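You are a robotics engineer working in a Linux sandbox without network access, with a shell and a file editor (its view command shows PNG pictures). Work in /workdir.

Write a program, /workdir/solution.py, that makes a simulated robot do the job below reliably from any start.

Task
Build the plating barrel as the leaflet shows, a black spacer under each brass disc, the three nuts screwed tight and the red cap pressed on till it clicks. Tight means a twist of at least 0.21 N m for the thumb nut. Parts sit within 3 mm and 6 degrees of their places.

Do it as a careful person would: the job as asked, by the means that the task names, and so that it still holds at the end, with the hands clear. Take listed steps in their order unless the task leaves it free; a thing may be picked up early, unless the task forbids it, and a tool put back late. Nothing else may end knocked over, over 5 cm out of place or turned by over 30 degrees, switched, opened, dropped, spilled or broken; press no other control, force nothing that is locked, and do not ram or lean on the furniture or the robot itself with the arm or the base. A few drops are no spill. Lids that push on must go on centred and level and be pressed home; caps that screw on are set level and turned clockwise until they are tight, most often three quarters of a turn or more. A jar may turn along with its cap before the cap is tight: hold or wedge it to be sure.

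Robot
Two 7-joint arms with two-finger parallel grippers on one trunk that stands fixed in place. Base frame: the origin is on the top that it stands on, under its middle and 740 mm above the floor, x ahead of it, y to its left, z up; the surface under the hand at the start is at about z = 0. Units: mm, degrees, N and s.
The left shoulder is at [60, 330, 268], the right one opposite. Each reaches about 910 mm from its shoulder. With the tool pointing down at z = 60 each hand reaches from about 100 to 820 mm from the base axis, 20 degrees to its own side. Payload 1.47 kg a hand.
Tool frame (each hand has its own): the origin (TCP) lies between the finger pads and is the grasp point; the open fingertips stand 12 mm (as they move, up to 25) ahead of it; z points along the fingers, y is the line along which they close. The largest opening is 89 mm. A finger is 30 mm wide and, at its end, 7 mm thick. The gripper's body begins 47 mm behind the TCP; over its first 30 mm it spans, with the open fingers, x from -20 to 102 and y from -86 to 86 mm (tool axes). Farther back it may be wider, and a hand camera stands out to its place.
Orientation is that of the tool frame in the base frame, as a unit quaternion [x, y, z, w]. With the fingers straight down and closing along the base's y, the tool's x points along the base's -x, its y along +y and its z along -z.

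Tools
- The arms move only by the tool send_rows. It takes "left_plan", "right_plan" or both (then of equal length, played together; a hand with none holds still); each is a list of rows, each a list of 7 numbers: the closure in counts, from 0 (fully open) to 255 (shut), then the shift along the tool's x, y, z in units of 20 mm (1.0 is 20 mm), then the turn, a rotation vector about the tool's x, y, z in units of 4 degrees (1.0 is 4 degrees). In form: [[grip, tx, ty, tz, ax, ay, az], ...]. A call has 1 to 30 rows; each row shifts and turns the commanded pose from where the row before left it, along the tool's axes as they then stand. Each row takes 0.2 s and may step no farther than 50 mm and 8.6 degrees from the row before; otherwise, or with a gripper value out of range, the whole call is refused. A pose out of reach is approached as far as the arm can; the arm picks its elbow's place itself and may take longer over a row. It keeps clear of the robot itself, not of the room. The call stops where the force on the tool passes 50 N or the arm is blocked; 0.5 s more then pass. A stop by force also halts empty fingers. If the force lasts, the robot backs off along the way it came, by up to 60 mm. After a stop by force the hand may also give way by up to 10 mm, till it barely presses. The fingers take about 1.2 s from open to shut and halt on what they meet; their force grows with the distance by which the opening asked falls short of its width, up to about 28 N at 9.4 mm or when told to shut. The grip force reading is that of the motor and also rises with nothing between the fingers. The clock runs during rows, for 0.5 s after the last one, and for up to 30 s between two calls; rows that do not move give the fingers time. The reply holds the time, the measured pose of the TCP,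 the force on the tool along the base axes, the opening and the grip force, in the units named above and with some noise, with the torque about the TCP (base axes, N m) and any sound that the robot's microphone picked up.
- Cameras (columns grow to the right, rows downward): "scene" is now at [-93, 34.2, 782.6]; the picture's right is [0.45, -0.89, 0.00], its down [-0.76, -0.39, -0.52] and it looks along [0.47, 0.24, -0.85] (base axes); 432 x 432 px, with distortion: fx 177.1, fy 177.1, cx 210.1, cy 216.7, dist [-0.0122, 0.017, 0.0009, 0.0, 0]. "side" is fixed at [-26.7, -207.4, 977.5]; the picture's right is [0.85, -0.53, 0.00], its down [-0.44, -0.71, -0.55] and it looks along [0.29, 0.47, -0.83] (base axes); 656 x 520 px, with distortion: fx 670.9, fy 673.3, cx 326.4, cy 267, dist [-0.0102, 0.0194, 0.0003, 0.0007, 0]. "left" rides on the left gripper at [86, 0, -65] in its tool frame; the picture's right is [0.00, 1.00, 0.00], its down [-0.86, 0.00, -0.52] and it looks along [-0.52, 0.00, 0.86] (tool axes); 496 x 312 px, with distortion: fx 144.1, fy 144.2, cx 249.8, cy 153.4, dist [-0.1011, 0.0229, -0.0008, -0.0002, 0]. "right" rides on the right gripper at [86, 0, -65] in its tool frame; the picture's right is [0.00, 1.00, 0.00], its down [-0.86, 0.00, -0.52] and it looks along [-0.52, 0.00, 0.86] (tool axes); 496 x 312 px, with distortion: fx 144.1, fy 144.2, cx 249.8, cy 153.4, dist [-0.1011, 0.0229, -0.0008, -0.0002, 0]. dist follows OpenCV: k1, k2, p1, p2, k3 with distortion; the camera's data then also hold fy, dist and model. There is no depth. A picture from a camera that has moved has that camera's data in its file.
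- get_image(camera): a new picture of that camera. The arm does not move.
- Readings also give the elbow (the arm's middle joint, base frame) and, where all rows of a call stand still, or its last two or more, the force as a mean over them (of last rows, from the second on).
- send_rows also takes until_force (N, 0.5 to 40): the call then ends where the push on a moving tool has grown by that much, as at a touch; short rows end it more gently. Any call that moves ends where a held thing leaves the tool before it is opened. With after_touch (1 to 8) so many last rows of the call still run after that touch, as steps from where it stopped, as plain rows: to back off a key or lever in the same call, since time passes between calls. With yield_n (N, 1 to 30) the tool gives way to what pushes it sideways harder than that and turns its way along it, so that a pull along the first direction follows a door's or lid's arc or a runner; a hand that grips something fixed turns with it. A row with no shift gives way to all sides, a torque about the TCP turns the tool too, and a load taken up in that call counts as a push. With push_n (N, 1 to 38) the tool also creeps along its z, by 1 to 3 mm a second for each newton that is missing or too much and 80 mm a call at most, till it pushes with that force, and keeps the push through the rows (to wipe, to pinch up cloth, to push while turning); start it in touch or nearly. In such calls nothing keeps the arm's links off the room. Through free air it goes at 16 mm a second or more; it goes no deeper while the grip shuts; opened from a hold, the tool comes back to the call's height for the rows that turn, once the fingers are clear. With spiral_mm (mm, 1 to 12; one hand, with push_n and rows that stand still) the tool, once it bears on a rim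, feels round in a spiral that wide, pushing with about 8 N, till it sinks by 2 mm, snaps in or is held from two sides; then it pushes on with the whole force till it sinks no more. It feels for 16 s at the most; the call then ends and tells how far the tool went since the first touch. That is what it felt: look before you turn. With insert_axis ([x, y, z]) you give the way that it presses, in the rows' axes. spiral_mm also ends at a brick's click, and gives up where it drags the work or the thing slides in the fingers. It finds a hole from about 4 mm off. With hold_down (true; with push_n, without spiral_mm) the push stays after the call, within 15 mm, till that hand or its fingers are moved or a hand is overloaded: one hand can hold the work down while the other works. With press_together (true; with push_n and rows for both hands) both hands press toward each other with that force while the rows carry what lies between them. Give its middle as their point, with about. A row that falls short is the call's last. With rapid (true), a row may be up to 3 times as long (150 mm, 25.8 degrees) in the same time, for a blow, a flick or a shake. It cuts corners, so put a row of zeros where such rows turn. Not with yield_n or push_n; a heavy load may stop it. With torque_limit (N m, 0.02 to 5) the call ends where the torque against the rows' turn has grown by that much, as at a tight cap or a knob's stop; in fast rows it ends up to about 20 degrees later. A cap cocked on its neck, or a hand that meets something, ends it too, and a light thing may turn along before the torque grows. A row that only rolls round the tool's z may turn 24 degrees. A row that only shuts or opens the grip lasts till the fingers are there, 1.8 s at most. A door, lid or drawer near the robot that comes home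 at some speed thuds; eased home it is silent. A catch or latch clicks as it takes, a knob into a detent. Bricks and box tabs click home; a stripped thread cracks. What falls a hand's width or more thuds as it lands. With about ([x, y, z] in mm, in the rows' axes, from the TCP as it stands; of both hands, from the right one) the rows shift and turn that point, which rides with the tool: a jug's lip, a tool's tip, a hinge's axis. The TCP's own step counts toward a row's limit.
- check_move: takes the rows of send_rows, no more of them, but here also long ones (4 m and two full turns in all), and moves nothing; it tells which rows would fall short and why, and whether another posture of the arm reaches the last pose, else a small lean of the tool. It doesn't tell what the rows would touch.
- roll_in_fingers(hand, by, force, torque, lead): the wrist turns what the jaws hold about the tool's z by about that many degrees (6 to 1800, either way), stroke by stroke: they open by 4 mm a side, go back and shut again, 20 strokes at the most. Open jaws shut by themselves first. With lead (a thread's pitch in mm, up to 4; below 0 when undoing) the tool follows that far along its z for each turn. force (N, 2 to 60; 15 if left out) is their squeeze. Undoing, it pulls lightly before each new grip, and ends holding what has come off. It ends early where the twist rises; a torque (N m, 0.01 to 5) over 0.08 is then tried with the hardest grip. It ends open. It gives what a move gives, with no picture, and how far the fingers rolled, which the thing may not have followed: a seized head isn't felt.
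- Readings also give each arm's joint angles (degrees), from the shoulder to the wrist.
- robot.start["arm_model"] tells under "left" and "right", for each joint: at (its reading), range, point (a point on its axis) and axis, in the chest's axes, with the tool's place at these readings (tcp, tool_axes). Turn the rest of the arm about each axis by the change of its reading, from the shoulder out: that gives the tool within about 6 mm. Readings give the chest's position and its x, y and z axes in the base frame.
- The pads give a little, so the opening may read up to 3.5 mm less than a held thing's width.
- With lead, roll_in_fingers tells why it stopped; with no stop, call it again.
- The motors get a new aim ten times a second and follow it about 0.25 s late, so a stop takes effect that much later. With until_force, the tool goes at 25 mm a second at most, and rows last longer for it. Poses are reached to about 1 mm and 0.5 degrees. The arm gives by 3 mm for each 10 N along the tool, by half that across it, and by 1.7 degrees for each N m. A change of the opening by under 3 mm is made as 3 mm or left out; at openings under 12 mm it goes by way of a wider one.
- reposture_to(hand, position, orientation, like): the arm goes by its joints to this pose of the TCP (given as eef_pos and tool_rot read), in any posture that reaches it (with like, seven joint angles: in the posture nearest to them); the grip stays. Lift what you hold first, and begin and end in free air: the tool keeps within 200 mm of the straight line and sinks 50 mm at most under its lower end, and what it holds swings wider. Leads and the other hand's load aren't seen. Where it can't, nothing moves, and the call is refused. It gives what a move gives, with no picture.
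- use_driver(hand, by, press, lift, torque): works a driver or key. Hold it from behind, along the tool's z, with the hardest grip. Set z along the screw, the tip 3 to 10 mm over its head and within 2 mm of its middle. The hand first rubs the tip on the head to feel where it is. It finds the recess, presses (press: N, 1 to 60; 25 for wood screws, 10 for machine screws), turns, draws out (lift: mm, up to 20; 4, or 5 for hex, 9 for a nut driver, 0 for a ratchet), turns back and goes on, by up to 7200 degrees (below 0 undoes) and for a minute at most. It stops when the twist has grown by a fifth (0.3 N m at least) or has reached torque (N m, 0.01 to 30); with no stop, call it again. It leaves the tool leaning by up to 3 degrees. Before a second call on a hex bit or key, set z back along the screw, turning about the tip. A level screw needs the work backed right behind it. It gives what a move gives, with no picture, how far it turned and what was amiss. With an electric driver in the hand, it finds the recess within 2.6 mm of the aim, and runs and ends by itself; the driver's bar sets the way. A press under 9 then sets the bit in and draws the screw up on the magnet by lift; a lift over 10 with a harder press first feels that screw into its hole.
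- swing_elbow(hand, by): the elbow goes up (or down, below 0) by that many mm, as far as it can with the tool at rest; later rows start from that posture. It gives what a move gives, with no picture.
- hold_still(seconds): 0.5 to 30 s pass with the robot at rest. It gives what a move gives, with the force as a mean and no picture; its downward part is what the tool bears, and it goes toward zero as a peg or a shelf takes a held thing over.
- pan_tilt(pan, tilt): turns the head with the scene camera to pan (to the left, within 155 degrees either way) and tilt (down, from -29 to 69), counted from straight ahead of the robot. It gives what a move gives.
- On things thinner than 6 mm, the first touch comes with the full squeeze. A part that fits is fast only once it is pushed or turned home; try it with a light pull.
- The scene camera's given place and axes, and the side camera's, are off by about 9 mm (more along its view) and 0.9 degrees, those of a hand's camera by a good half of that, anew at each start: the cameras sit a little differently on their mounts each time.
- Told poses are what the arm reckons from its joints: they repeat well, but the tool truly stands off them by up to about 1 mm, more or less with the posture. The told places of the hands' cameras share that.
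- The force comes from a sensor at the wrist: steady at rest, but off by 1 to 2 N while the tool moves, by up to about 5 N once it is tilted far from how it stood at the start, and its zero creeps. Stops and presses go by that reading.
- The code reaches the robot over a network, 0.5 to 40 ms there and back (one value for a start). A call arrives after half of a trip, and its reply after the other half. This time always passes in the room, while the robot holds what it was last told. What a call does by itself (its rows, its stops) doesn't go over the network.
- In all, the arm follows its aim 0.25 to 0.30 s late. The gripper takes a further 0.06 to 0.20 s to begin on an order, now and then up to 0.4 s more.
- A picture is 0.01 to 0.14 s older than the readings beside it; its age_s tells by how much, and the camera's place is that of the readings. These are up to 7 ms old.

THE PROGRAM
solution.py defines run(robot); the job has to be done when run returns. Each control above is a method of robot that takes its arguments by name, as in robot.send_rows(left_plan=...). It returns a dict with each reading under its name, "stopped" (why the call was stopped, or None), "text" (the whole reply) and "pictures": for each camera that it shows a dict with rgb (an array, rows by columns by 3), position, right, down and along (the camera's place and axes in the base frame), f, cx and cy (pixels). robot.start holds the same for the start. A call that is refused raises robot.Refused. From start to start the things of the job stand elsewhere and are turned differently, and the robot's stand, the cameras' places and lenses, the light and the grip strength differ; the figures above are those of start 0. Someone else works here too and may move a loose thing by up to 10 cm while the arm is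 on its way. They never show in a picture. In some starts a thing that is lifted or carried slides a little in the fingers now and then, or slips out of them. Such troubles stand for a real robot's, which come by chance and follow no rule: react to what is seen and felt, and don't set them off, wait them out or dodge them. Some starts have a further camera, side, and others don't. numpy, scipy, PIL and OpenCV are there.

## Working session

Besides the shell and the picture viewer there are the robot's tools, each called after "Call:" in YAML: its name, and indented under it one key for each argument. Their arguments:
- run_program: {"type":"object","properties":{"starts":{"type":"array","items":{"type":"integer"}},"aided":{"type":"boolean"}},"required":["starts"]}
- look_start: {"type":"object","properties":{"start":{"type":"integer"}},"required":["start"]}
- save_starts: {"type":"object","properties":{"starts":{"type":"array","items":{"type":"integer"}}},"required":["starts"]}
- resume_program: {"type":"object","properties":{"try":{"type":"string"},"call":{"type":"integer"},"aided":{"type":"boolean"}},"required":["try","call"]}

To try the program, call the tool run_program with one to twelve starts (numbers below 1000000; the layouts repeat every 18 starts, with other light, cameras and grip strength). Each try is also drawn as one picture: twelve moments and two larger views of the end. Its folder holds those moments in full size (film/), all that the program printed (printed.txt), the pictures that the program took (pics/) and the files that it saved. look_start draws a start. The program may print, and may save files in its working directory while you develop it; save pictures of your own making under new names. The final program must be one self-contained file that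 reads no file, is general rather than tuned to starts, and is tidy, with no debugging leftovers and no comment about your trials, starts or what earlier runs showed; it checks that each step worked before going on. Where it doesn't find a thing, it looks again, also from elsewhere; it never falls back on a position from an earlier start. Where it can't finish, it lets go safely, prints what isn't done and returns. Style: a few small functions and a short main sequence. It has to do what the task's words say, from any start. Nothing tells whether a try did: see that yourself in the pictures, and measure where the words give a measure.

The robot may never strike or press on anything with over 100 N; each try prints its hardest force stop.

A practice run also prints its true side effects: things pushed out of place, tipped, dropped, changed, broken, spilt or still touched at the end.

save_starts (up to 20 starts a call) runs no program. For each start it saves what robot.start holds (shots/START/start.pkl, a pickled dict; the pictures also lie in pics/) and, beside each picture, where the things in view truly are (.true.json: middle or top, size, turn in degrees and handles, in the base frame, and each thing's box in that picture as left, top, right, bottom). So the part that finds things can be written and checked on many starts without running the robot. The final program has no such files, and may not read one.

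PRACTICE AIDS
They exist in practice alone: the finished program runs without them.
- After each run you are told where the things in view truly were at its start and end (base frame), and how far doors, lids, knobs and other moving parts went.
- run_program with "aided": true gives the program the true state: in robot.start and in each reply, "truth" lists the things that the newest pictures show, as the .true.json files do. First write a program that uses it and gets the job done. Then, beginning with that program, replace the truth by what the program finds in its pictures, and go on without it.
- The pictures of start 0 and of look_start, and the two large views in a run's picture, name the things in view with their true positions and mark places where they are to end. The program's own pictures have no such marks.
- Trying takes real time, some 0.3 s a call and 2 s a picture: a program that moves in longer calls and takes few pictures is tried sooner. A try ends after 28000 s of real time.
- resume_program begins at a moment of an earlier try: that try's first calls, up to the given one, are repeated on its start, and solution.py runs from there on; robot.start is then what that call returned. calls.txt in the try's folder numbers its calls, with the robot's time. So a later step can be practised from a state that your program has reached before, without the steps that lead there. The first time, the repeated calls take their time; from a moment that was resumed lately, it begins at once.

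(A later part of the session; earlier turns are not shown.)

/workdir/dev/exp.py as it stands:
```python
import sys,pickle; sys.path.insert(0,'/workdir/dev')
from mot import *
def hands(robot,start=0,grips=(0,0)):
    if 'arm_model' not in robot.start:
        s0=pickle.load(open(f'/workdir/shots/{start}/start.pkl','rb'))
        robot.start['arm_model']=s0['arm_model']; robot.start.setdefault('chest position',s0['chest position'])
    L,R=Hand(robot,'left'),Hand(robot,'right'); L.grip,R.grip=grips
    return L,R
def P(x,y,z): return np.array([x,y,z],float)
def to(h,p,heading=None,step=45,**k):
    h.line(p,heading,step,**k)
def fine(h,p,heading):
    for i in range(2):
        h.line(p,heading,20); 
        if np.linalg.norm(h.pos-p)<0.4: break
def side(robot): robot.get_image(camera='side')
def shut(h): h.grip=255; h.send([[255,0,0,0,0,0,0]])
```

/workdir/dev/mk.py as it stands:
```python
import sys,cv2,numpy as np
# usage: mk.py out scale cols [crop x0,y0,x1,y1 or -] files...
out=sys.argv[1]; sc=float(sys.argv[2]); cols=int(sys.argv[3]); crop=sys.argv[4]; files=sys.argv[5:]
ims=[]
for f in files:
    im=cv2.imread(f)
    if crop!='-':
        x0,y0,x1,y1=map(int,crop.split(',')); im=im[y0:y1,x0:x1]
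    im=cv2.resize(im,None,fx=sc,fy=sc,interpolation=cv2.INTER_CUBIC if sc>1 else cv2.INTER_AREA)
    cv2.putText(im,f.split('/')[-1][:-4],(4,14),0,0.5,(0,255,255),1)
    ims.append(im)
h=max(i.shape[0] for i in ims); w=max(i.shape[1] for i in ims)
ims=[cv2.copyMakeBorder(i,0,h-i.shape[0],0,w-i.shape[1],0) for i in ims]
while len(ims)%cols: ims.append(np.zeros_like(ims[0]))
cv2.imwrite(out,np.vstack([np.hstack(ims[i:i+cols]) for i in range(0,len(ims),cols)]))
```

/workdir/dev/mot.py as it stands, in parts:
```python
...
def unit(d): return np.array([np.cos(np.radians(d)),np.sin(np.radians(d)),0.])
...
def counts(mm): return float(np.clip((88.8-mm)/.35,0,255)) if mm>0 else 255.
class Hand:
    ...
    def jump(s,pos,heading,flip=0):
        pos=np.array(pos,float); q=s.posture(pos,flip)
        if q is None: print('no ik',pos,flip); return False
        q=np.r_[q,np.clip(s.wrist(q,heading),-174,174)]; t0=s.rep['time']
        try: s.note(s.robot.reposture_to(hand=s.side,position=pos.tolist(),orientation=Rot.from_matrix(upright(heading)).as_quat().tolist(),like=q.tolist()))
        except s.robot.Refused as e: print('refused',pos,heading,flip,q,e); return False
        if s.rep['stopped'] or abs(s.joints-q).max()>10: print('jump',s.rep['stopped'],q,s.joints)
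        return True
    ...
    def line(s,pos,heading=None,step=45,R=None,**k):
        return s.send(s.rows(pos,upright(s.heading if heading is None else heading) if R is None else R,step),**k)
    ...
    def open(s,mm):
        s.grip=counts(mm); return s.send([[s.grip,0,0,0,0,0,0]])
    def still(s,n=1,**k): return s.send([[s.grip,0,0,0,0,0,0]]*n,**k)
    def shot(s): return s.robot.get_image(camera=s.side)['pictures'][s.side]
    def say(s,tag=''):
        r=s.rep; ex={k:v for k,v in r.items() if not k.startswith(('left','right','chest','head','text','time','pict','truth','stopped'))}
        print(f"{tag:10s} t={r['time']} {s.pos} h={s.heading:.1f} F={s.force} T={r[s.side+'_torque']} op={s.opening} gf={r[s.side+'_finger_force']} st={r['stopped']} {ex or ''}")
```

Call:
run_program:
  starts: [0]

```text
start 0: the program ran to its end; ended at 41 s after 45 calls; force stops 0; side effects: none; picture: runs/008_start0/film.png
truly, at the start (base frame, mm): barrel gear wheel middle [300.0, 238.0, 65.0], turned -91.0 degrees; punched panel middle [197.0, 415.0, 53.0], turned -77.0 degrees; punched panel middle [230.0, 423.0, 53.0], turned -77.0 degrees; punched panel middle [263.0, 431.0, 53.0], turned -77.0 degrees; punched panel middle [296.0, 438.0, 53.0], turned -77.0 degrees; punched panel middle [329.0, 446.0, 53.0], turned -77.0 degrees; punched panel middle [363.0, 454.0, 53.0], turned -77.0 degrees; contact rod middle [350.0, 55.0, 74.0], turned -90.0 degrees; spacer middle [432.0, 322.0, 8.0], turned -93.0 degrees; contact disc middle [429.0, 268.0, 4.0], turned -123.0 degrees; spacer middle [447.0, 171.0, 8.0], turned 116.0 degrees; contact disc middle [288.0, -1.0, 22.0], turned -90.0 degrees; spacer middle [170.0, 223.0, 8.0], turned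 -7.0 degrees; contact disc middle [288.0, -57.0, 22.0], turned -90.0 degrees; end plate middle [237.0, 614.0, 12.0], turned 161.0 degrees; bearing bush middle [161.0, 284.0, 11.0], turned -16.0 degrees
truly, at the end (base frame, mm): barrel gear wheel middle [300.0, 238.0, 65.0], turned -91.0 degrees; punched panel middle [197.0, 415.0, 53.0], turned -77.0 degrees; punched panel middle [230.0, 423.0, 53.0], turned -77.0 degrees; punched panel middle [263.0, 431.0, 53.0], turned -77.0 degrees; punched panel middle [296.0, 438.0, 53.0], turned -77.0 degrees; punched panel middle [329.0, 446.0, 53.0], turned -77.0 degrees; punched panel middle [363.0, 454.0, 53.0], turned -77.0 degrees; contact rod middle [300.0, 238.0, 82.0], turned -90.0 degrees; spacer middle [432.0, 322.0, 8.0], turned -93.0 degrees; contact disc middle [429.0, 268.0, 4.0], turned -123.0 degrees; spacer middle [447.0, 171.0, 8.0], turned 116.0 degrees; contact disc middle [288.0, -1.0, 22.0], turned -90.0 degrees; spacer middle [170.0, 223.0, 8.0], turned -7.0 degrees; contact disc middle [288.0, -57.0, 22.0], turned -90.0 degrees; end plate middle [237.0, 614.0, 12.0], turned 161.0 degrees; bearing bush middle [161.0, 284.0, 11.0], turned -16.0 degrees
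at rod     t=13.5 [350.9  55.2 137.8] h=90.0 F=[ 0.2 -0.2  0. ] T=[0.05, 0.0, 0.0] op=40.8 gf=0.1 st=None 
shut       t=15.1 [350.3  55.1 137.9] h=89.8 F=[-0.2 -0.1  0.2] T=[-0.01, 0.03, 0.0] op=10.0 gf=28.3 st=None 
lifted     t=16.6 [349.7  56.3 279.7] h=90.0 F=[ 0.2 -0.1 -1. ] T=[0.01, 0.02, 0.01] op=10.0 gf=27.8 st=None 
over       t=18.7 [300.5 237.4 280.1] h=90.0 F=[ 0.1 -0.2 -1.2] T=[0.03, 0.0, -0.01] op=10.0 gf=28.3 st=None 
near       t=19.9 [299.7 238.1 165.4] h=90.0 F=[-0.2 -0.1 -1. ] T=[0.02, -0.03, 0.0] op=10.0 gf=27.3 st=None 
down       t=22.4 [300.7 237.8 146. ] h=90.0 F=[-0.4 -0.1  0.3] T=[0.02, 0.04, 0.0] op=10.0 gf=28.8 st=stopped in row 10 (left hand): the force on the tool changed by as much as was asked; the commanded pose now lies on the row's line, as far along as the tool got 
open       t=24.5 [299.2 238.1 146. ] h=90.0 F=[ 0.  -0.1  0.1] T=[0.01, 0.0, 0.0] op=40.0 gf=0.0 st=None 
at spacer  t=29.7 [171.1 221.5  74.7] h=45.2 F=[ 0.  -0.1  0. ] T=[0.01, 0.0, 0.01] op=40.0 gf=0.1 st=None 
shut       t=31.2 [171.1 221.5  74.6] h=45.2 F=[ 0.  -0.1  0. ] T=[0.02, -0.01, 0.01] op=0.0 gf=22.5 st=None 
over       t=34.9 [299.8 238.  200. ] h=89.6 F=[-0.2 -0.2  0.1] T=[0.03, -0.04, 0.0] op=0.0 gf=22.3 st=None 
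thread     t=37.4 [300.5 237.7 171.7] h=90.2 F=[-0.1 -0.2  0.5] T=[0.03, 0.0, 0.0] op=0.0 gf=22.8 st=stopped in row 6 (left hand): the force on the tool changed by as much as was asked; the commanded pose now lies on the row's line, as far along as the tool got 
down       t=38.4 [300.9 237.6 171.7] h=90.2 F=[ 0.  -0.1  0.2] T=[0.01, -0.01, 0.0] op=0.0 gf=22.8 st=stopped in row 2 (left hand): the force on the tool changed by as much as was asked; the commanded pose now lies on the row's line, as far along as the tool got 
open       t=39.8 [299.5 238.2 171.9] h=90.2 F=[ 0.  -0.1  0. ] T=[0.02, -0.02, 0.01] op=30.0 gf=0.1 st=None
```

```bash
cd /workdir; ls runs/008_start0/pics/*.png; cat runs/008_start0/calls.txt | cut -c1-150; python dev/mk.py view/a.png 1.6 2 - $(ls runs/008_start0/pics/*_left.png | sed -n '3,8p')
```

```text
runs/008_start0/pics/000_left.png
runs/008_start0/pics/000_right.png
runs/008_start0/pics/000_scene.png
runs/008_start0/pics/000_side.png
runs/008_start0/pics/008_left.png
runs/008_start0/pics/010_left.png
runs/008_start0/pics/012_left.png
runs/008_start0/pics/014_left.png
runs/008_start0/pics/017_left.png
runs/008_start0/pics/019_left.png
runs/008_start0/pics/021_left.png
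runs/008_start0/pics/022_side.png
runs/008_start0/pics/025_left.png
runs/008_start0/pics/027_left.png
runs/008_start0/pics/030_left.png
runs/008_start0/pics/033_left.png
runs/008_start0/pics/035_left.png
runs/008_start0/pics/039_left.png
runs/008_start0/pics/041_left.png
runs/008_start0/pics/043_left.png
runs/008_start0/pics/045_left.png
runs/008_start0/pics/046_side.png
runs/008_start0/pics/048_left.png
runs/008_start0/pics/051_left.png
runs/008_start0/pics/052_side.png
1 5.5 s reposture_to
2 7.3 s reposture_to
3 9.5 s reposture_to
4 11.8 s send_rows
5 12.8 s send_rows
6 12.8 s get_image
7 13.5 s send_rows
8 13.6 s get_image
9 15.1 s send_rows
10 15.1 s get_image
11 16.6 s send_rows
12 16.6 s get_image
13 18.7 s reposture_to
14 18.7 s get_image
15 19.9 s send_rows
16 19.9 s get_image
17 22.4 s send_rows
18 22.4 s get_image
19 22.4 s get_image
20 24.5 s send_rows
21 24.6 s get_image
22 25.5 s send_rows
23 25.5 s get_image
24 26.9 s reposture_to
25 28.9 s send_rows
26 28.9 s get_image
27 29.7 s send_rows
28 29.7 s get_image
29 31.2 s send_rows
30 31.2 s get_image
31 32.5 s send_rows
32 34.9 s reposture_to
33 34.9 s get_image
34 35.7 s send_rows
35 35.7 s get_image
36 37.4 s send_rows
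37 37.4 s get_image
38 38.4 s send_rows
39 38.4 s get_image
40 38.5 s get_image
41 39.8 s send_rows
42 39.8 s get_image
43 40.6 s send_rows
44 40.6 s get_image
45 40.6 s get_image
```

View /workdir/view/a.png

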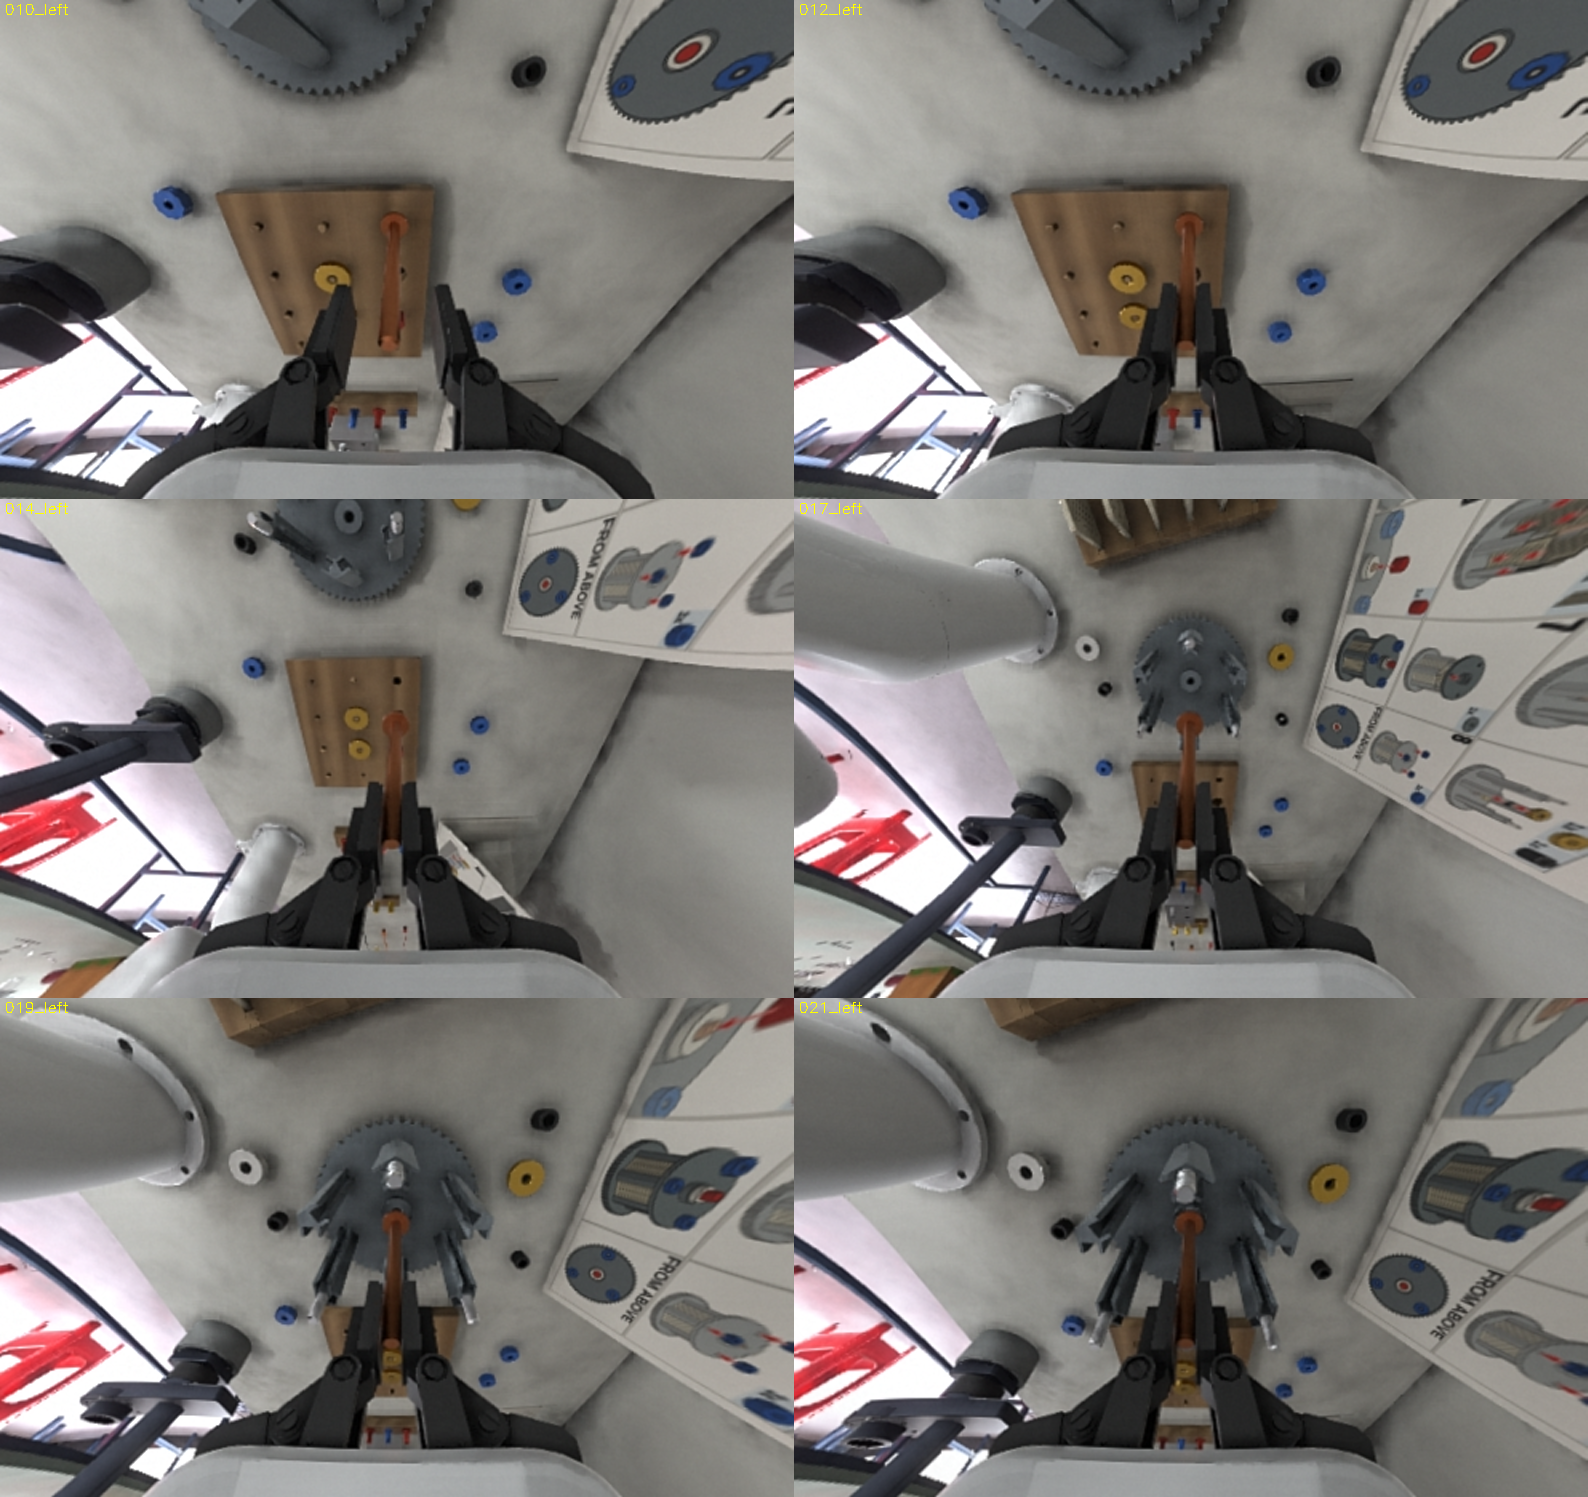

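```bash
cd /workdir; cat > solution.py <<'E'
import sys; sys.path.insert(0,'/workdir/dev')
from exp import *
def run(robot):
    print(robot.start.keys())
    L,R=hands(robot,0,(counts(40),0))
    W=P(300,238,0)
    def ring(p,h,zg,w,zlow,off=(0,0)):
        L.jump([p[0],p[1],200],h); L.open(w+16); L.line(P(*p,60),h); L.shot()
        L.line(P(*p,zg),h,step=10,until_force=8); L.say('at'); shut(L); L.say('shut'); L.shot()
        L.line(P(*p,200),h); L.jump(W+[*off,200],120); L.say('over'); L.shot()
        L.line(W+[*off,182],120); L.shot()
        L.line(W+[*off,150],120,step=3,until_force=6); L.say('thread'); L.shot()
        if L.rep['stopped']: return
        L.line(W+[*off,zlow],120,step=5,until_force=6); L.say('down'); L.shot(); side(robot)
        L.open(w+8); L.say('open'); print(L.rep['text']); L.shot(); L.line(W+[0,0,200],120); L.shot(); side(robot)
    ring((432,322),150,27,18,90)
    ring((429,268),150,24,36,90)
E
```

```text
(no output)
```

Call:
resume_program:
  try: "008_start0"
  call: 23

```text
start 0: the program ran to its end; ended at 64 s after 44 calls; force stops 0; side effects: none; picture: runs/009_start0/film.png
truly, at the start (base frame, mm): barrel gear wheel middle [300.0, 238.0, 65.0], turned -91.0 degrees; punched panel middle [197.0, 415.0, 53.0], turned -77.0 degrees; punched panel middle [230.0, 423.0, 53.0], turned -77.0 degrees; punched panel middle [263.0, 431.0, 53.0], turned -77.0 degrees; punched panel middle [296.0, 438.0, 53.0], turned -77.0 degrees; punched panel middle [329.0, 446.0, 53.0], turned -77.0 degrees; punched panel middle [363.0, 454.0, 53.0], turned -77.0 degrees; contact rod middle [350.0, 55.0, 74.0], turned -90.0 degrees; spacer middle [432.0, 322.0, 8.0], turned -93.0 degrees; contact disc middle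 [429.0, 268.0, 4.0], turned -123.0 degrees; spacer middle [447.0, 171.0, 8.0], turned 116.0 degrees; contact disc middle [288.0, -1.0, 22.0], turned -90.0 degrees; spacer middle [170.0, 223.0, 8.0], turned -7.0 degrees; contact disc middle [288.0, -57.0, 22.0], turned -90.0 degrees; end plate middle [237.0, 614.0, 12.0], turned 161.0 degrees; bearing bush middle [161.0, 284.0, 11.0], turned -16.0 degrees
truly, at the end (base frame, mm): barrel gear wheel middle [300.0, 238.0, 65.0], turned -91.0 degrees; punched panel middle [197.0, 415.0, 53.0], turned -77.0 degrees; punched panel middle [230.0, 423.0, 53.0], turned -77.0 degrees; punched panel middle [263.0, 431.0, 53.0], turned -77.0 degrees; punched panel middle [296.0, 438.0, 53.0], turned -77.0 degrees; punched panel middle [329.0, 446.0, 53.0], turned -77.0 degrees; punched panel middle [363.0, 454.0, 53.0], turned -77.0 degrees; contact rod middle [300.0, 238.0, 82.0], turned -90.0 degrees; contact disc middle [301.0, 238.0, 50.0], turned -154.0 degrees; spacer middle [447.0, 171.0, 8.0], turned 116.0 degrees; contact disc middle [288.0, -1.0, 22.0], turned -90.0 degrees; spacer middle [170.0, 223.0, 8.0], turned -7.0 degrees; contact disc middle [288.0, -57.0, 22.0], turned -90.0 degrees; end plate middle [237.0, 614.0, 12.0], turned 161.0 degrees; bearing bush middle [161.0, 284.0, 11.0], turned -16.0 degrees; thumb nut middle [464.0, -102.0, 8.0], turned -37.0 degrees
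.1]
left_tool_rot: [0.503, 0.864, 0.001, 0.0]
left_contact_force: [0.1, 0.0, 0.2]
left_mean force: [0.09, -0.02, 0.38]
left_torque: [0.01, 0.01, 0.0]
left_opening: 26.8
left_finger_force: 0.0
left_joint angles: [19.5, -31.9, 1.8, 168.7, 1.3, 43.1, 139.7]
left_elbow: [-45.0, 364.9, 543.9]
right_eef_pos: [349.9, -250.2, 300.3]
right_tool_rot: [0.708, -0.706, 0.001, 0.0]
right_contact_force: [0.1, 0.1, 0.0]
right_mean force: [0.05, -0.01, -0.01]
right_torque: [-0.02, 0.01, 0.0]
right_opening: 88.8
right_finger_force: 0.1
right_joint angles: [16.5, -35.3, -0.8, 136.6, -0.6, 78.7, 105.8]
right_elbow: [-60.8, -366.9, 537.2]
left joints allow a turn about the tool's z of: [360.0, -80.0]
chest position: [-0.1, 0.0, 268.1]
chest axes: [[1.0, 0.0, 0.0], [0.0, 1.0, 0.0], [0.0, 0.0, 1.0]]
head pan, tilt: [27.1, 58.4]
at         t=50.6 [428.6 268.6  23.4] h=149.9 F=[ 0.  -0.2  0.1] T=[0.03, 0.01, 0.0] op=52.0 gf=0.1 st=None 
shut       t=52.0 [428.6 268.4  24.6] h=149.9 F=[-1.  -0.1  2.9] T=[0.02, 0.02, 0.01] op=36.0 gf=27.7 st=None 
over       t=54.8 [299.5 238.4 199.4] h=120.3 F=[ 0.1 -0.3 -0.7] T=[0.05, 0.02, 0.0] op=36.0 gf=28.5 st=None 
thread     t=58.3 [300.3 238.2 149.3] h=119.7 F=[ 0.  -0.2 -0.6] T=[0.02, 0.0, 0.01] op=36.0 gf=28.4 st=None 
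down       t=61.2 [300.4 238.1 100.9] h=119.7 F=[ 0.1 -0.2  0.3] T=[0.02, 0.01, 0.01] op=36.0 gf=27.9 st=stopped in row 12 (left hand): the force on the tool changed by as much as was asked; the commanded pose now lies on the row's line, as far along as the tool got 
open       t=62.4 [300.4 238.1 100.9] h=119.7 F=[ 0.  -0.1  0.2] T=[0.01, -0.01, 0.01] op=44.8 gf=0.1 st=None 
time: 62.4
left_eef_pos: [300.4, 238.1, 100.9]
left_tool_rot: [0.502, 0.865, -0.001, 0.0]
left_contact_force: [0.0, -0.1, 0.2]
left_mean force: [0.06, -0.16, 0.31]
left_torque: [0.01, -0.01, 0.01]
left_opening: 44.8
left_finger_force: 0.1
left_joint angles: [19.7, -31.6, 1.4, 168.5, 1.2, 43.2, 139.8]
left_elbow: [-43.1, 365.0, 545.1]
right_eef_pos: [349.9, -250.2, 300.3]
right_tool_rot: [0.708, -0.706, 0.001, 0.0]
right_contact_force: [0.0, -0.2, 0.0]
right_mean force: [-0.13, -0.09, 0.0]
right_torque: [0.03, -0.01, 0.0]
right_opening: 88.8
right_finger_force: 0.0
right_joint angles: [16.5, -35.3, -0.7, 136.6, -0.6, 78.7, 105.8]
right_elbow: [-60.8, -366.9, 537.2]
left joints allow a turn about the tool's z of: [360.0, -80.0]
chest position: [-0.1, 0.0, 268.1]
chest axes: [[1.0, 0.0, 0.0], [0.0, 1.0, 0.0], [0.0, 0.0, 1.0]]
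head pan, tilt: [27.1, 58.4]
```

```bash
cd /workdir; grep -v '^\(left\|right\|chest\|head\|time\)' runs/009_start0/printed.txt | cut -c1-220; ls runs/009_start0/pics/*.png | xargs -n1 basename | tr '\n' ' '; tail -3 runs/009_start0/calls.txt;  python dev/mk.py view/a.png 2 4 150,60,350,280 $(ls runs/009_start0/pics/*_left.png | tail -16)
```

```text
dict_keys(['stopped', 'text', 'time', 'left_eef_pos', 'left_tool_rot', 'left_contact_force', 'left_torque', 'left_opening', 'left_finger_force', 'left_joint angles', 'left_elbow', 'right_eef_pos', 'right_tool_rot', 'righ
at         t=31.8 [431.9 322.   26.9] h=150.0 F=[-0.3  0.  -0.3] T=[0.0, -0.04, 0.01] op=34.0 gf=0.0 st=None 
shut       t=33.2 [431.9 322.1  26.8] h=150.0 F=[ 0.  -0.1  0.1] T=[0.02, 0.0, 0.01] op=18.0 gf=27.8 st=None 
over       t=35.9 [300.  237.8 199.5] h=120.0 F=[ 0.  -0.1  0. ] T=[0.02, 0.0, 0.01] op=18.0 gf=27.9 st=None 
thread     t=39.4 [299.8 238.  150.5] h=120.1 F=[-0.1 -0.2  0.1] T=[0.03, -0.02, 0.01] op=18.0 gf=27.6 st=None 
down       t=42.5 [300.7 238.2 101.1] h=119.6 F=[-0.2  0.   0.9] T=[0.01, 0.0, 0.01] op=18.0 gf=27.9 st=stopped in row 13 (left hand): the force on the tool changed by as much as was asked; the commanded pose now lies on
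open       t=43.7 [299.8 237.9 101.1] h=119.6 F=[0.1 0.  0.2] T=[0.01, 0.01, 0.0] op=26.8 gf=0.0 st=None 
at         t=50.6 [428.6 268.6  23.4] h=149.9 F=[ 0.  -0.2  0.1] T=[0.03, 0.01, 0.0] op=52.0 gf=0.1 st=None 
shut       t=52.0 [428.6 268.4  24.6] h=149.9 F=[-1.  -0.1  2.9] T=[0.02, 0.02, 0.01] op=36.0 gf=27.7 st=None 
over       t=54.8 [299.5 238.4 199.4] h=120.3 F=[ 0.1 -0.3 -0.7] T=[0.05, 0.02, 0.0] op=36.0 gf=28.5 st=None 
thread     t=58.3 [300.3 238.2 149.3] h=119.7 F=[ 0.  -0.2 -0.6] T=[0.02, 0.0, 0.01] op=36.0 gf=28.4 st=None 
down       t=61.2 [300.4 238.1 100.9] h=119.7 F=[ 0.1 -0.2  0.3] T=[0.02, 0.01, 0.01] op=36.0 gf=27.9 st=stopped in row 12 (left hand): the force on the tool changed by as much as was asked; the commanded pose now lies o
open       t=62.4 [300.4 238.1 100.9] h=119.7 F=[ 0.  -0.1  0.2] T=[0.01, -0.01, 0.01] op=44.8 gf=0.1 st=None 
028_left.png 033_left.png 036_left.png 040_left.png 042_left.png 044_left.png 047_left.png 048_side.png 050_left.png 052_left.png 053_side.png 058_left.png 061_left.png 065_left.png 067_left.png 069_left.png 072_left.png 073_side.png 075_left.png 077_left.png 078_side.png 65 63.5 s send_rows
66 63.5 s get_image
67 63.5 s get_image
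```

View /workdir/view/a.png

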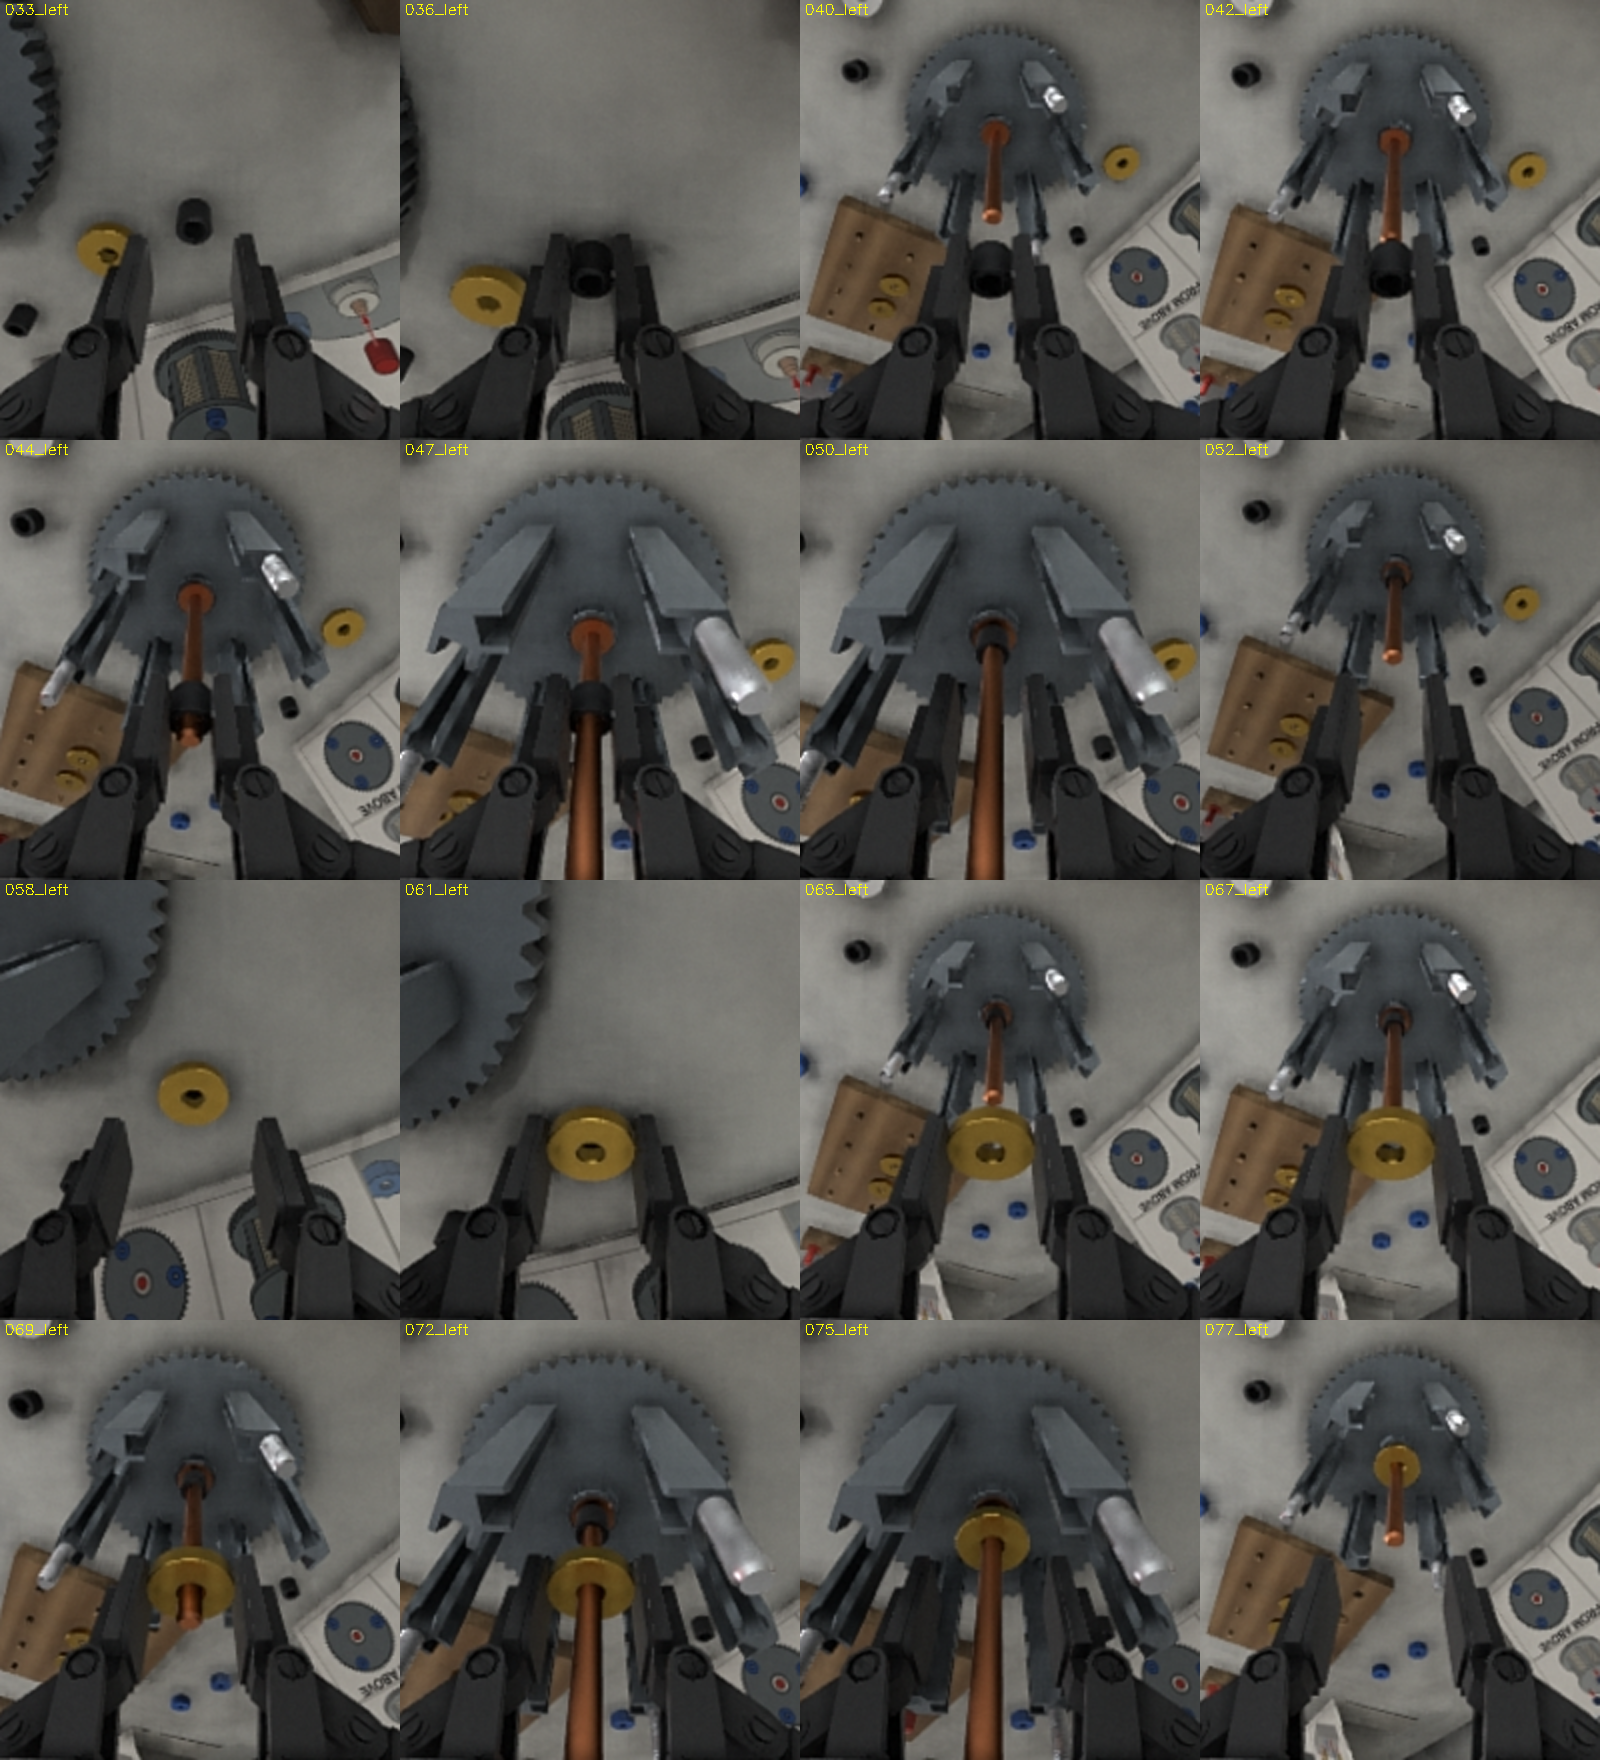

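```bash
cd /workdir; cat > solution.py <<'E'
import sys; sys.path.insert(0,'/workdir/dev')
from exp import *
def run(robot):
    L,R=hands(robot,0,(counts(44),0))
    W=P(300,238,0)
    def ring(L,p,h,zg,w,zlow,off=(0,0),hw=120):
        L.jump([p[0],p[1],200],h); L.open(w+16); L.line(P(*p,zg+35),h); L.shot()
        L.line(P(*p,zg),h,step=10,until_force=8); L.say('at'); shut(L); L.say('shut'); L.shot()
        L.line(P(*p,200),h); L.jump(W+[*off,200],hw); L.say('over')
        L.line(W+[*off,182],hw); L.shot()
        L.line(W+[*off,150],hw,step=3,until_force=6); L.say('thread'); L.shot()
        if L.rep['stopped']: 
            L.still(2,push_n=8,spiral_mm=5); L.say('spiral'); print(L.rep['text'][:400])
        L.line(W+[0,0,zlow],hw,step=5,until_force=6); L.say('down')
        L.open(w+8); L.line(W+[0,0,200],hw); L.shot()
    ring(L,(447,171),140,27,18,104,(1.5,0))
    ring(L,(288,-1),90,18+26,36,104,(0,1.5))
    L.jump([300,520,280],100)
    R.jump([300,-50,280],0); R.jump([250,100,280],0)
    ring(R,(170,223),-45,27,18,104,(0,0),0)
    ring(R,(288,-57),0,18+26,36,104,(0,0),0)
    R.jump([300,-50,280],0); R.jump([350,-250,300],-60)
    def panel(p,a,depth,h):
        L.jump([*p,200],103); L.open(20); L.shot(); L.line(P(*p,135),103); L.shot()
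        L.line(P(*p,98+25-depth),103,step=10,until_force=8); L.say('at'); shut(L); L.say('shut'); L.shot()
        L.line(P(*p,260),103); q=W+52*unit(a); L.jump(q+[0,0,260],h); L.shot()
        L.line(q+[0,0,90+25-depth+112],h); L.shot()
        L.line(q+[0,0,180],h,step=5,until_force=6); L.say('enter'); L.shot()
        L.line(q+[0,0,100],h,step=5,until_force=6); L.say('down'); L.shot(); side(robot)
        L.open(13); L.say('open'); L.line(q+[0,0,200],h); L.shot()
    panel((363,454),-1,22,89)
    panel((329,446),59,12,-31)
E
```

```text
(no output)
```

Call:
resume_program:
  try: "009_start0"
  call: 65

```text
start 0: the program ran to its end; ended at 199 s after 116 calls; force stops 0; side effects: none; picture: runs/010_start0/film.png
truly, at the start (base frame, mm): barrel gear wheel middle [300.0, 238.0, 65.0], turned -91.0 degrees; punched panel middle [197.0, 415.0, 53.0], turned -77.0 degrees; punched panel middle [230.0, 423.0, 53.0], turned -77.0 degrees; punched panel middle [263.0, 431.0, 53.0], turned -77.0 degrees; punched panel middle [296.0, 438.0, 53.0], turned -77.0 degrees; punched panel middle [329.0, 446.0, 53.0], turned -77.0 degrees; punched panel middle [363.0, 454.0, 53.0], turned -77.0 degrees; contact rod middle [350.0, 55.0, 74.0], turned -90.0 degrees; spacer middle [432.0, 322.0, 8.0], turned -93.0 degrees; contact disc middle [429.0, 268.0, 4.0], turned -123.0 degrees; spacer middle [447.0, 171.0, 8.0], turned 116.0 degrees; contact disc middle [288.0, -1.0, 22.0], turned -90.0 degrees; spacer middle [170.0, 223.0, 8.0], turned -7.0 degrees; contact disc middle [288.0, -57.0, 22.0], turned -90.0 degrees; end plate middle [237.0, 614.0, 12.0], turned 161.0 degrees; bearing bush middle [161.0, 284.0, 11.0], turned -16.0 degrees
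truly, at the end (base frame, mm): barrel gear wheel middle [300.0, 238.0, 65.0], turned -91.0 degrees; punched panel middle [197.0, 415.0, 53.0], turned -77.0 degrees; punched panel middle [230.0, 423.0, 53.0], turned -77.0 degrees; punched panel middle [263.0, 431.0, 53.0], turned -77.0 degrees; punched panel middle [296.0, 438.0, 53.0], turned -77.0 degrees; punched panel middle [326.0, 283.0, 61.0], turned 149.0 degrees; punched panel middle [352.0, 237.0, 61.0], turned -91.0 degrees; contact rod middle [300.0, 238.0, 82.0], turned -90.0 degrees; contact disc middle [300.0, 238.0, 50.0], turned -154.0 degrees; contact disc middle [300.0, 238.0, 74.0], turned -60.0 degrees; spacer middle [170.0, 223.0, 8.0], turned -7.0 degrees; contact disc middle [299.0, 238.0, 82.0], turned -90.0 degrees; end plate middle [237.0, 614.0, 12.0], turned 161.0 degrees; bearing bush middle [161.0, 284.0, 11.0], turned -16.0 degrees; thumb nut middle [464.0, -102.0, 8.0], turned -37.0 degrees; thumb nut middle [140.0, 77.0, 8.0], turned 161.0 degrees
orce: [0.06, -0.14, 0.08]
left_torque: [0.02, 0.0, 0.0]
left_opening: 44.8
left_finger_force: 0.1
left_joint angles: [-38.1, -34.0, -0.3, 139.0, 0.0, 75.1, 61.7]
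left_elbow: [-35.0, 256.0, 539.8]
right_eef_pos: [298.1, 237.9, 171.8]
right_tool_rot: [1.0, 0.0,
down       t=135.7 [298.5 239.4 171.9] h=-0.0 F=[-0.2 -0.1  0.8] T=[-0.04, -0.02, 0.0] op=0.0 gf=22.1 st=stopped in row 3 (right hand): the force on the tool changed by as much as was asked; the commanded pose now lies on the row's line, as far along as the tool got 
at         t=144.2 [288.2 -56.8  43.5] h=-0.1 F=[-0.2  0.1 -0.1] T=[-0.02, -0.03, 0.0] op=52.0 gf=0.1 st=None 
shut       t=145.5 [288.1 -56.9  43.5] h=-0.1 F=[-0.2  0.2  0.2] T=[-0.06, -0.05, 0.0] op=36.0 gf=28.2 st=None 
over       t=149.1 [299.4 238.5 199.6] h=0.0 F=[-0.2  0.  -0.5] T=[0.01, -0.03, 0.0] op=36.0 gf=27.6 st=None 
thread     t=152.8 [300.7 238.8 149.2] h=-0.1 F=[-0.1  0.  -0.9] T=[-0.03, -0.04, 0.01] op=36.0 gf=27.5 st=None 
down       t=155.3 [300.3 237.7 103.6] h=-0.0 F=[ 0.   0.  -0.7] T=[0.0, -0.02, 0.0] op=36.0 gf=27.5 st=None 
at         t=166.2 [362.6 453.9 100.3] h=103.0 F=[-0.1 -0.2  0.2] T=[0.01, -0.01, 0.01] op=20.8 gf=0.1 st=None 
shut       t=167.5 [362.6 454.  100.6] h=103.0 F=[ 0.  -0.1  0.2] T=[0.01, 0.0, 0.0] op=4.8 gf=26.1 st=None 
enter      t=173.2 [351.9 237.6 180.1] h=89.1 F=[ 0.  -0.1 -0.1] T=[0.01, 0.0, 0.01] op=4.8 gf=26.2 st=None 
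down       t=177.0 [352.  237.2 112. ] h=88.5 F=[-0.6 -0.1  1.7] T=[0.03, 0.07, 0.01] op=4.8 gf=26.3 st=stopped in row 17 (left hand): the force on the tool changed by as much as was asked; the commanded pose now lies on the row's line, as far along as the tool got 
open       t=178.0 [352.1 237.2 112. ] h=88.5 F=[ 0.2 -0.2  0.3] T=[0.03, -0.01, 0.0] op=12.8 gf=0.1 st=None 
at         t=184.4 [329.6 446.2 110.9] h=103.2 F=[ 0.1 -0.1  0.2] T=[0.01, 0.0, 0.01] op=20.0 gf=0.0 st=None 
shut       t=185.8 [329.5 446.1 110.8] h=103.2 F=[ 0.  -0.1  0.2] T=[0.01, -0.01, 0.01] op=4.8 gf=25.9 st=None 
enter      t=192.9 [326.5 282.4 180.3] h=-31.0 F=[0.8 0.2 0.2] T=[0.06, -0.07, -0.01] op=4.8 gf=26.0 st=None 
down       t=196.5 [326.2 282.6 118.4] h=-31.0 F=[0.3 0.2 1.2] T=[0.03, -0.05, -0.01] op=4.8 gf=26.1 st=stopped in row 15 (left hand): the force on the tool changed by as much as was asked; the commanded pose now lies on the row's line, as far along as the tool got 
open       t=197.7 [326.3 282.5 118.4] h=-30.9 F=[ 0.2 -0.2  0.1] T=[0.02, 0.02, 0.0] op=12.8 gf=0.0 st=None
```

```bash
cd /workdir; grep -v '^\(left\|right\|chest\|head\|time\)' runs/010_start0/printed.txt | cut -c1-250; ls runs/010_start0/pics/*.png | xargs -n1 basename | tr '\n' ' '; tail -3 runs/010_start0/calls.txt;  python dev/mk.py view/a.png 1.6 4 125,40,375,290 $(ls runs/010_start0/pics/*_left.png | tail -16)
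```

```text
at         t=69.6 [447.4 170.6  26.8] h=139.6 F=[0.  0.  0.1] T=[0.0, -0.01, 0.01] op=34.8 gf=0.2 st=None 
shut       t=70.9 [446.9 171.5  26.8] h=139.6 F=[ 0.1 -0.1  0.1] T=[0.01, 0.0, 0.0] op=18.0 gf=28.2 st=None 
over       t=73.7 [301.2 238.  199.5] h=120.1 F=[ 0.3 -0.4 -0.2] T=[0.05, 0.03, 0.0] op=18.0 gf=27.5 st=None 
thread     t=77.2 [301.6 237.7 149.5] h=120.1 F=[-0.1  0.1  0. ] T=[0.0, 0.0, 0.01] op=18.0 gf=27.6 st=None 
down       t=79.8 [300.7 238.1 102.9] h=119.5 F=[-0.7 -0.2  0.2] T=[0.04, -0.06, 0.01] op=18.0 gf=27.9 st=None 
at         t=87.6 [287.5  -1.3  43.3] h=90.0 F=[ 0.  -0.2  0.1] T=[0.02, -0.01, 0.0] op=52.0 gf=0.1 st=None 
shut       t=88.9 [287.4  -1.1  43.4] h=90.0 F=[ 0.1 -0.3  0.2] T=[-0.01, -0.03, 0.0] op=36.0 gf=27.7 st=None 
over       t=92.0 [299.9 240.  199.6] h=119.8 F=[ 0.1 -0.2 -0.5] T=[0.02, 0.02, 0.0] op=36.0 gf=27.7 st=None 
thread     t=95.5 [300.3 239.1 150.3] h=119.7 F=[-0.1 -0.2 -0.6] T=[-0.02, -0.01, 0.0] op=36.0 gf=27.8 st=None 
down       t=98.0 [299.9 238.  104.5] h=120.3 F=[ 0.1  0.  -0.5] T=[0.0, 0.01, 0.01] op=36.0 gf=27.9 st=None 
refused [170. 223. 200.] -45 0 [ 78.7  19.2  -0.   96.8   0.   64.  123.7] it found no way there; nothing moved
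at         t=111.0 [183.2 203.7  96.1] h=-37.8 F=[-0.1 -0.1 -0.1] T=[0.02, -0.03, 0.0] op=34.8 gf=0.0 st=None 
shut       t=112.3 [183.2 203.7  96.1] h=-37.8 F=[ 0.3 -0.2 -0.2] T=[0.04, 0.04, 0.0] op=0.0 gf=22.8 st=None 
over       t=114.8 [300.  238.2 199.6] h=0.2 F=[-0.6  0.4  0.1] T=[-0.06, -0.08, 0.01] op=0.0 gf=22.6 st=None 
thread     t=117.5 [300.5 238.4 171.7] h=-0.0 F=[0.3 0.  0.5] T=[0.0, 0.0, 0.0] op=0.0 gf=22.9 st=stopped in row 7 (right hand): the force on the tool changed by as much as was asked; the commanded pose now lies on the row's line, as far along as the
spiral     t=134.6 [298.1 237.9 171.8] h=-0.0 F=[0.4 0.2 7.4] T=[-0.04, -0.08, 0.0] op=0.0 gf=22.9 st=None {'the right tool went since the first touch': [-2.3, -1.2, 0.0]}
down       t=135.7 [298.5 239.4 171.9] h=-0.0 F=[-0.2 -0.1  0.8] T=[-0.04, -0.02, 0.0] op=0.0 gf=22.1 st=stopped in row 3 (right hand): the force on the tool changed by as much as was asked; the commanded pose now lies on the row's line, as far along
at         t=144.2 [288.2 -56.8  43.5] h=-0.1 F=[-0.2  0.1 -0.1] T=[-0.02, -0.03, 0.0] op=52.0 gf=0.1 st=None 
shut       t=145.5 [288.1 -56.9  43.5] h=-0.1 F=[-0.2  0.2  0.2] T=[-0.06, -0.05, 0.0] op=36.0 gf=28.2 st=None 
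over       t=149.1 [299.4 238.5 199.6] h=0.0 F=[-0.2  0.  -0.5] T=[0.01, -0.03, 0.0] op=36.0 gf=27.6 st=None 
thread     t=152.8 [300.7 238.8 149.2] h=-0.1 F=[-0.1  0.  -0.9] T=[-0.03, -0.04, 0.01] op=36.0 gf=27.5 st=None 
down       t=155.3 [300.3 237.7 103.6] h=-0.0 F=[ 0.   0.  -0.7] T=[0.0, -0.02, 0.0] op=36.0 gf=27.5 st=None 
at         t=166.2 [362.6 453.9 100.3] h=103.0 F=[-0.1 -0.2  0.2] T=[0.01, -0.01, 0.01] op=20.8 gf=0.1 st=None 
shut       t=167.5 [362.6 454.  100.6] h=103.0 F=[ 0.  -0.1  0.2] T=[0.01, 0.0, 0.0] op=4.8 gf=26.1 st=None 
enter      t=173.2 [351.9 237.6 180.1] h=89.1 F=[ 0.  -0.1 -0.1] T=[0.01, 0.0, 0.01] op=4.8 gf=26.2 st=None 
down       t=177.0 [352.  237.2 112. ] h=88.5 F=[-0.6 -0.1  1.7] T=[0.03, 0.07, 0.01] op=4.8 gf=26.3 st=stopped in row 17 (left hand): the force on the tool changed by as much as was asked; the commanded pose now lies on the row's line, as far along 
open       t=178.0 [352.1 237.2 112. ] h=88.5 F=[ 0.2 -0.2  0.3] T=[0.03, -0.01, 0.0] op=12.8 gf=0.1 st=None 
at         t=184.4 [329.6 446.2 110.9] h=103.2 F=[ 0.1 -0.1  0.2] T=[0.01, 0.0, 0.01] op=20.0 gf=0.0 st=None 
shut       t=185.8 [329.5 446.1 110.8] h=103.2 F=[ 0.  -0.1  0.2] T=[0.01, -0.01, 0.01] op=4.8 gf=25.9 st=None 
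enter      t=192.9 [326.5 282.4 180.3] h=-31.0 F=[0.8 0.2 0.2] T=[0.06, -0.07, -0.01] op=4.8 gf=26.0 st=None 
down       t=196.5 [326.2 282.6 118.4] h=-31.0 F=[0.3 0.2 1.2] T=[0.03, -0.05, -0.01] op=4.8 gf=26.1 st=stopped in row 15 (left hand): the force on the tool changed by as much as was asked; the commanded pose now lies on the row's line, as far along 
open       t=197.7 [326.3 282.5 118.4] h=-30.9 F=[ 0.2 -0.2  0.1] T=[0.02, 0.02, 0.0] op=12.8 gf=0.0 st=None 
082_left.png 086_left.png 090_left.png 093_left.png 097_left.png 102_left.png 106_left.png 110_left.png 113_left.png 117_left.png 126_right.png 129_right.png 134_right.png 136_right.png 142_right.png 147_right.png 150_right.png 155_right.png 157_right.png 161_right.png 167_left.png 169_left.png 172_left.png 176_left.png 178_left.png 180_left.png 182_left.png 183_side.png 187_left.png 190_left.png 192_left.png 195_left.png 199_left.png 201_left.png 203_left.png 205_left.png 206_side.png 209_left.png 178 197.7 s send_rows
179 198.6 s send_rows
180 198.6 s get_image
```

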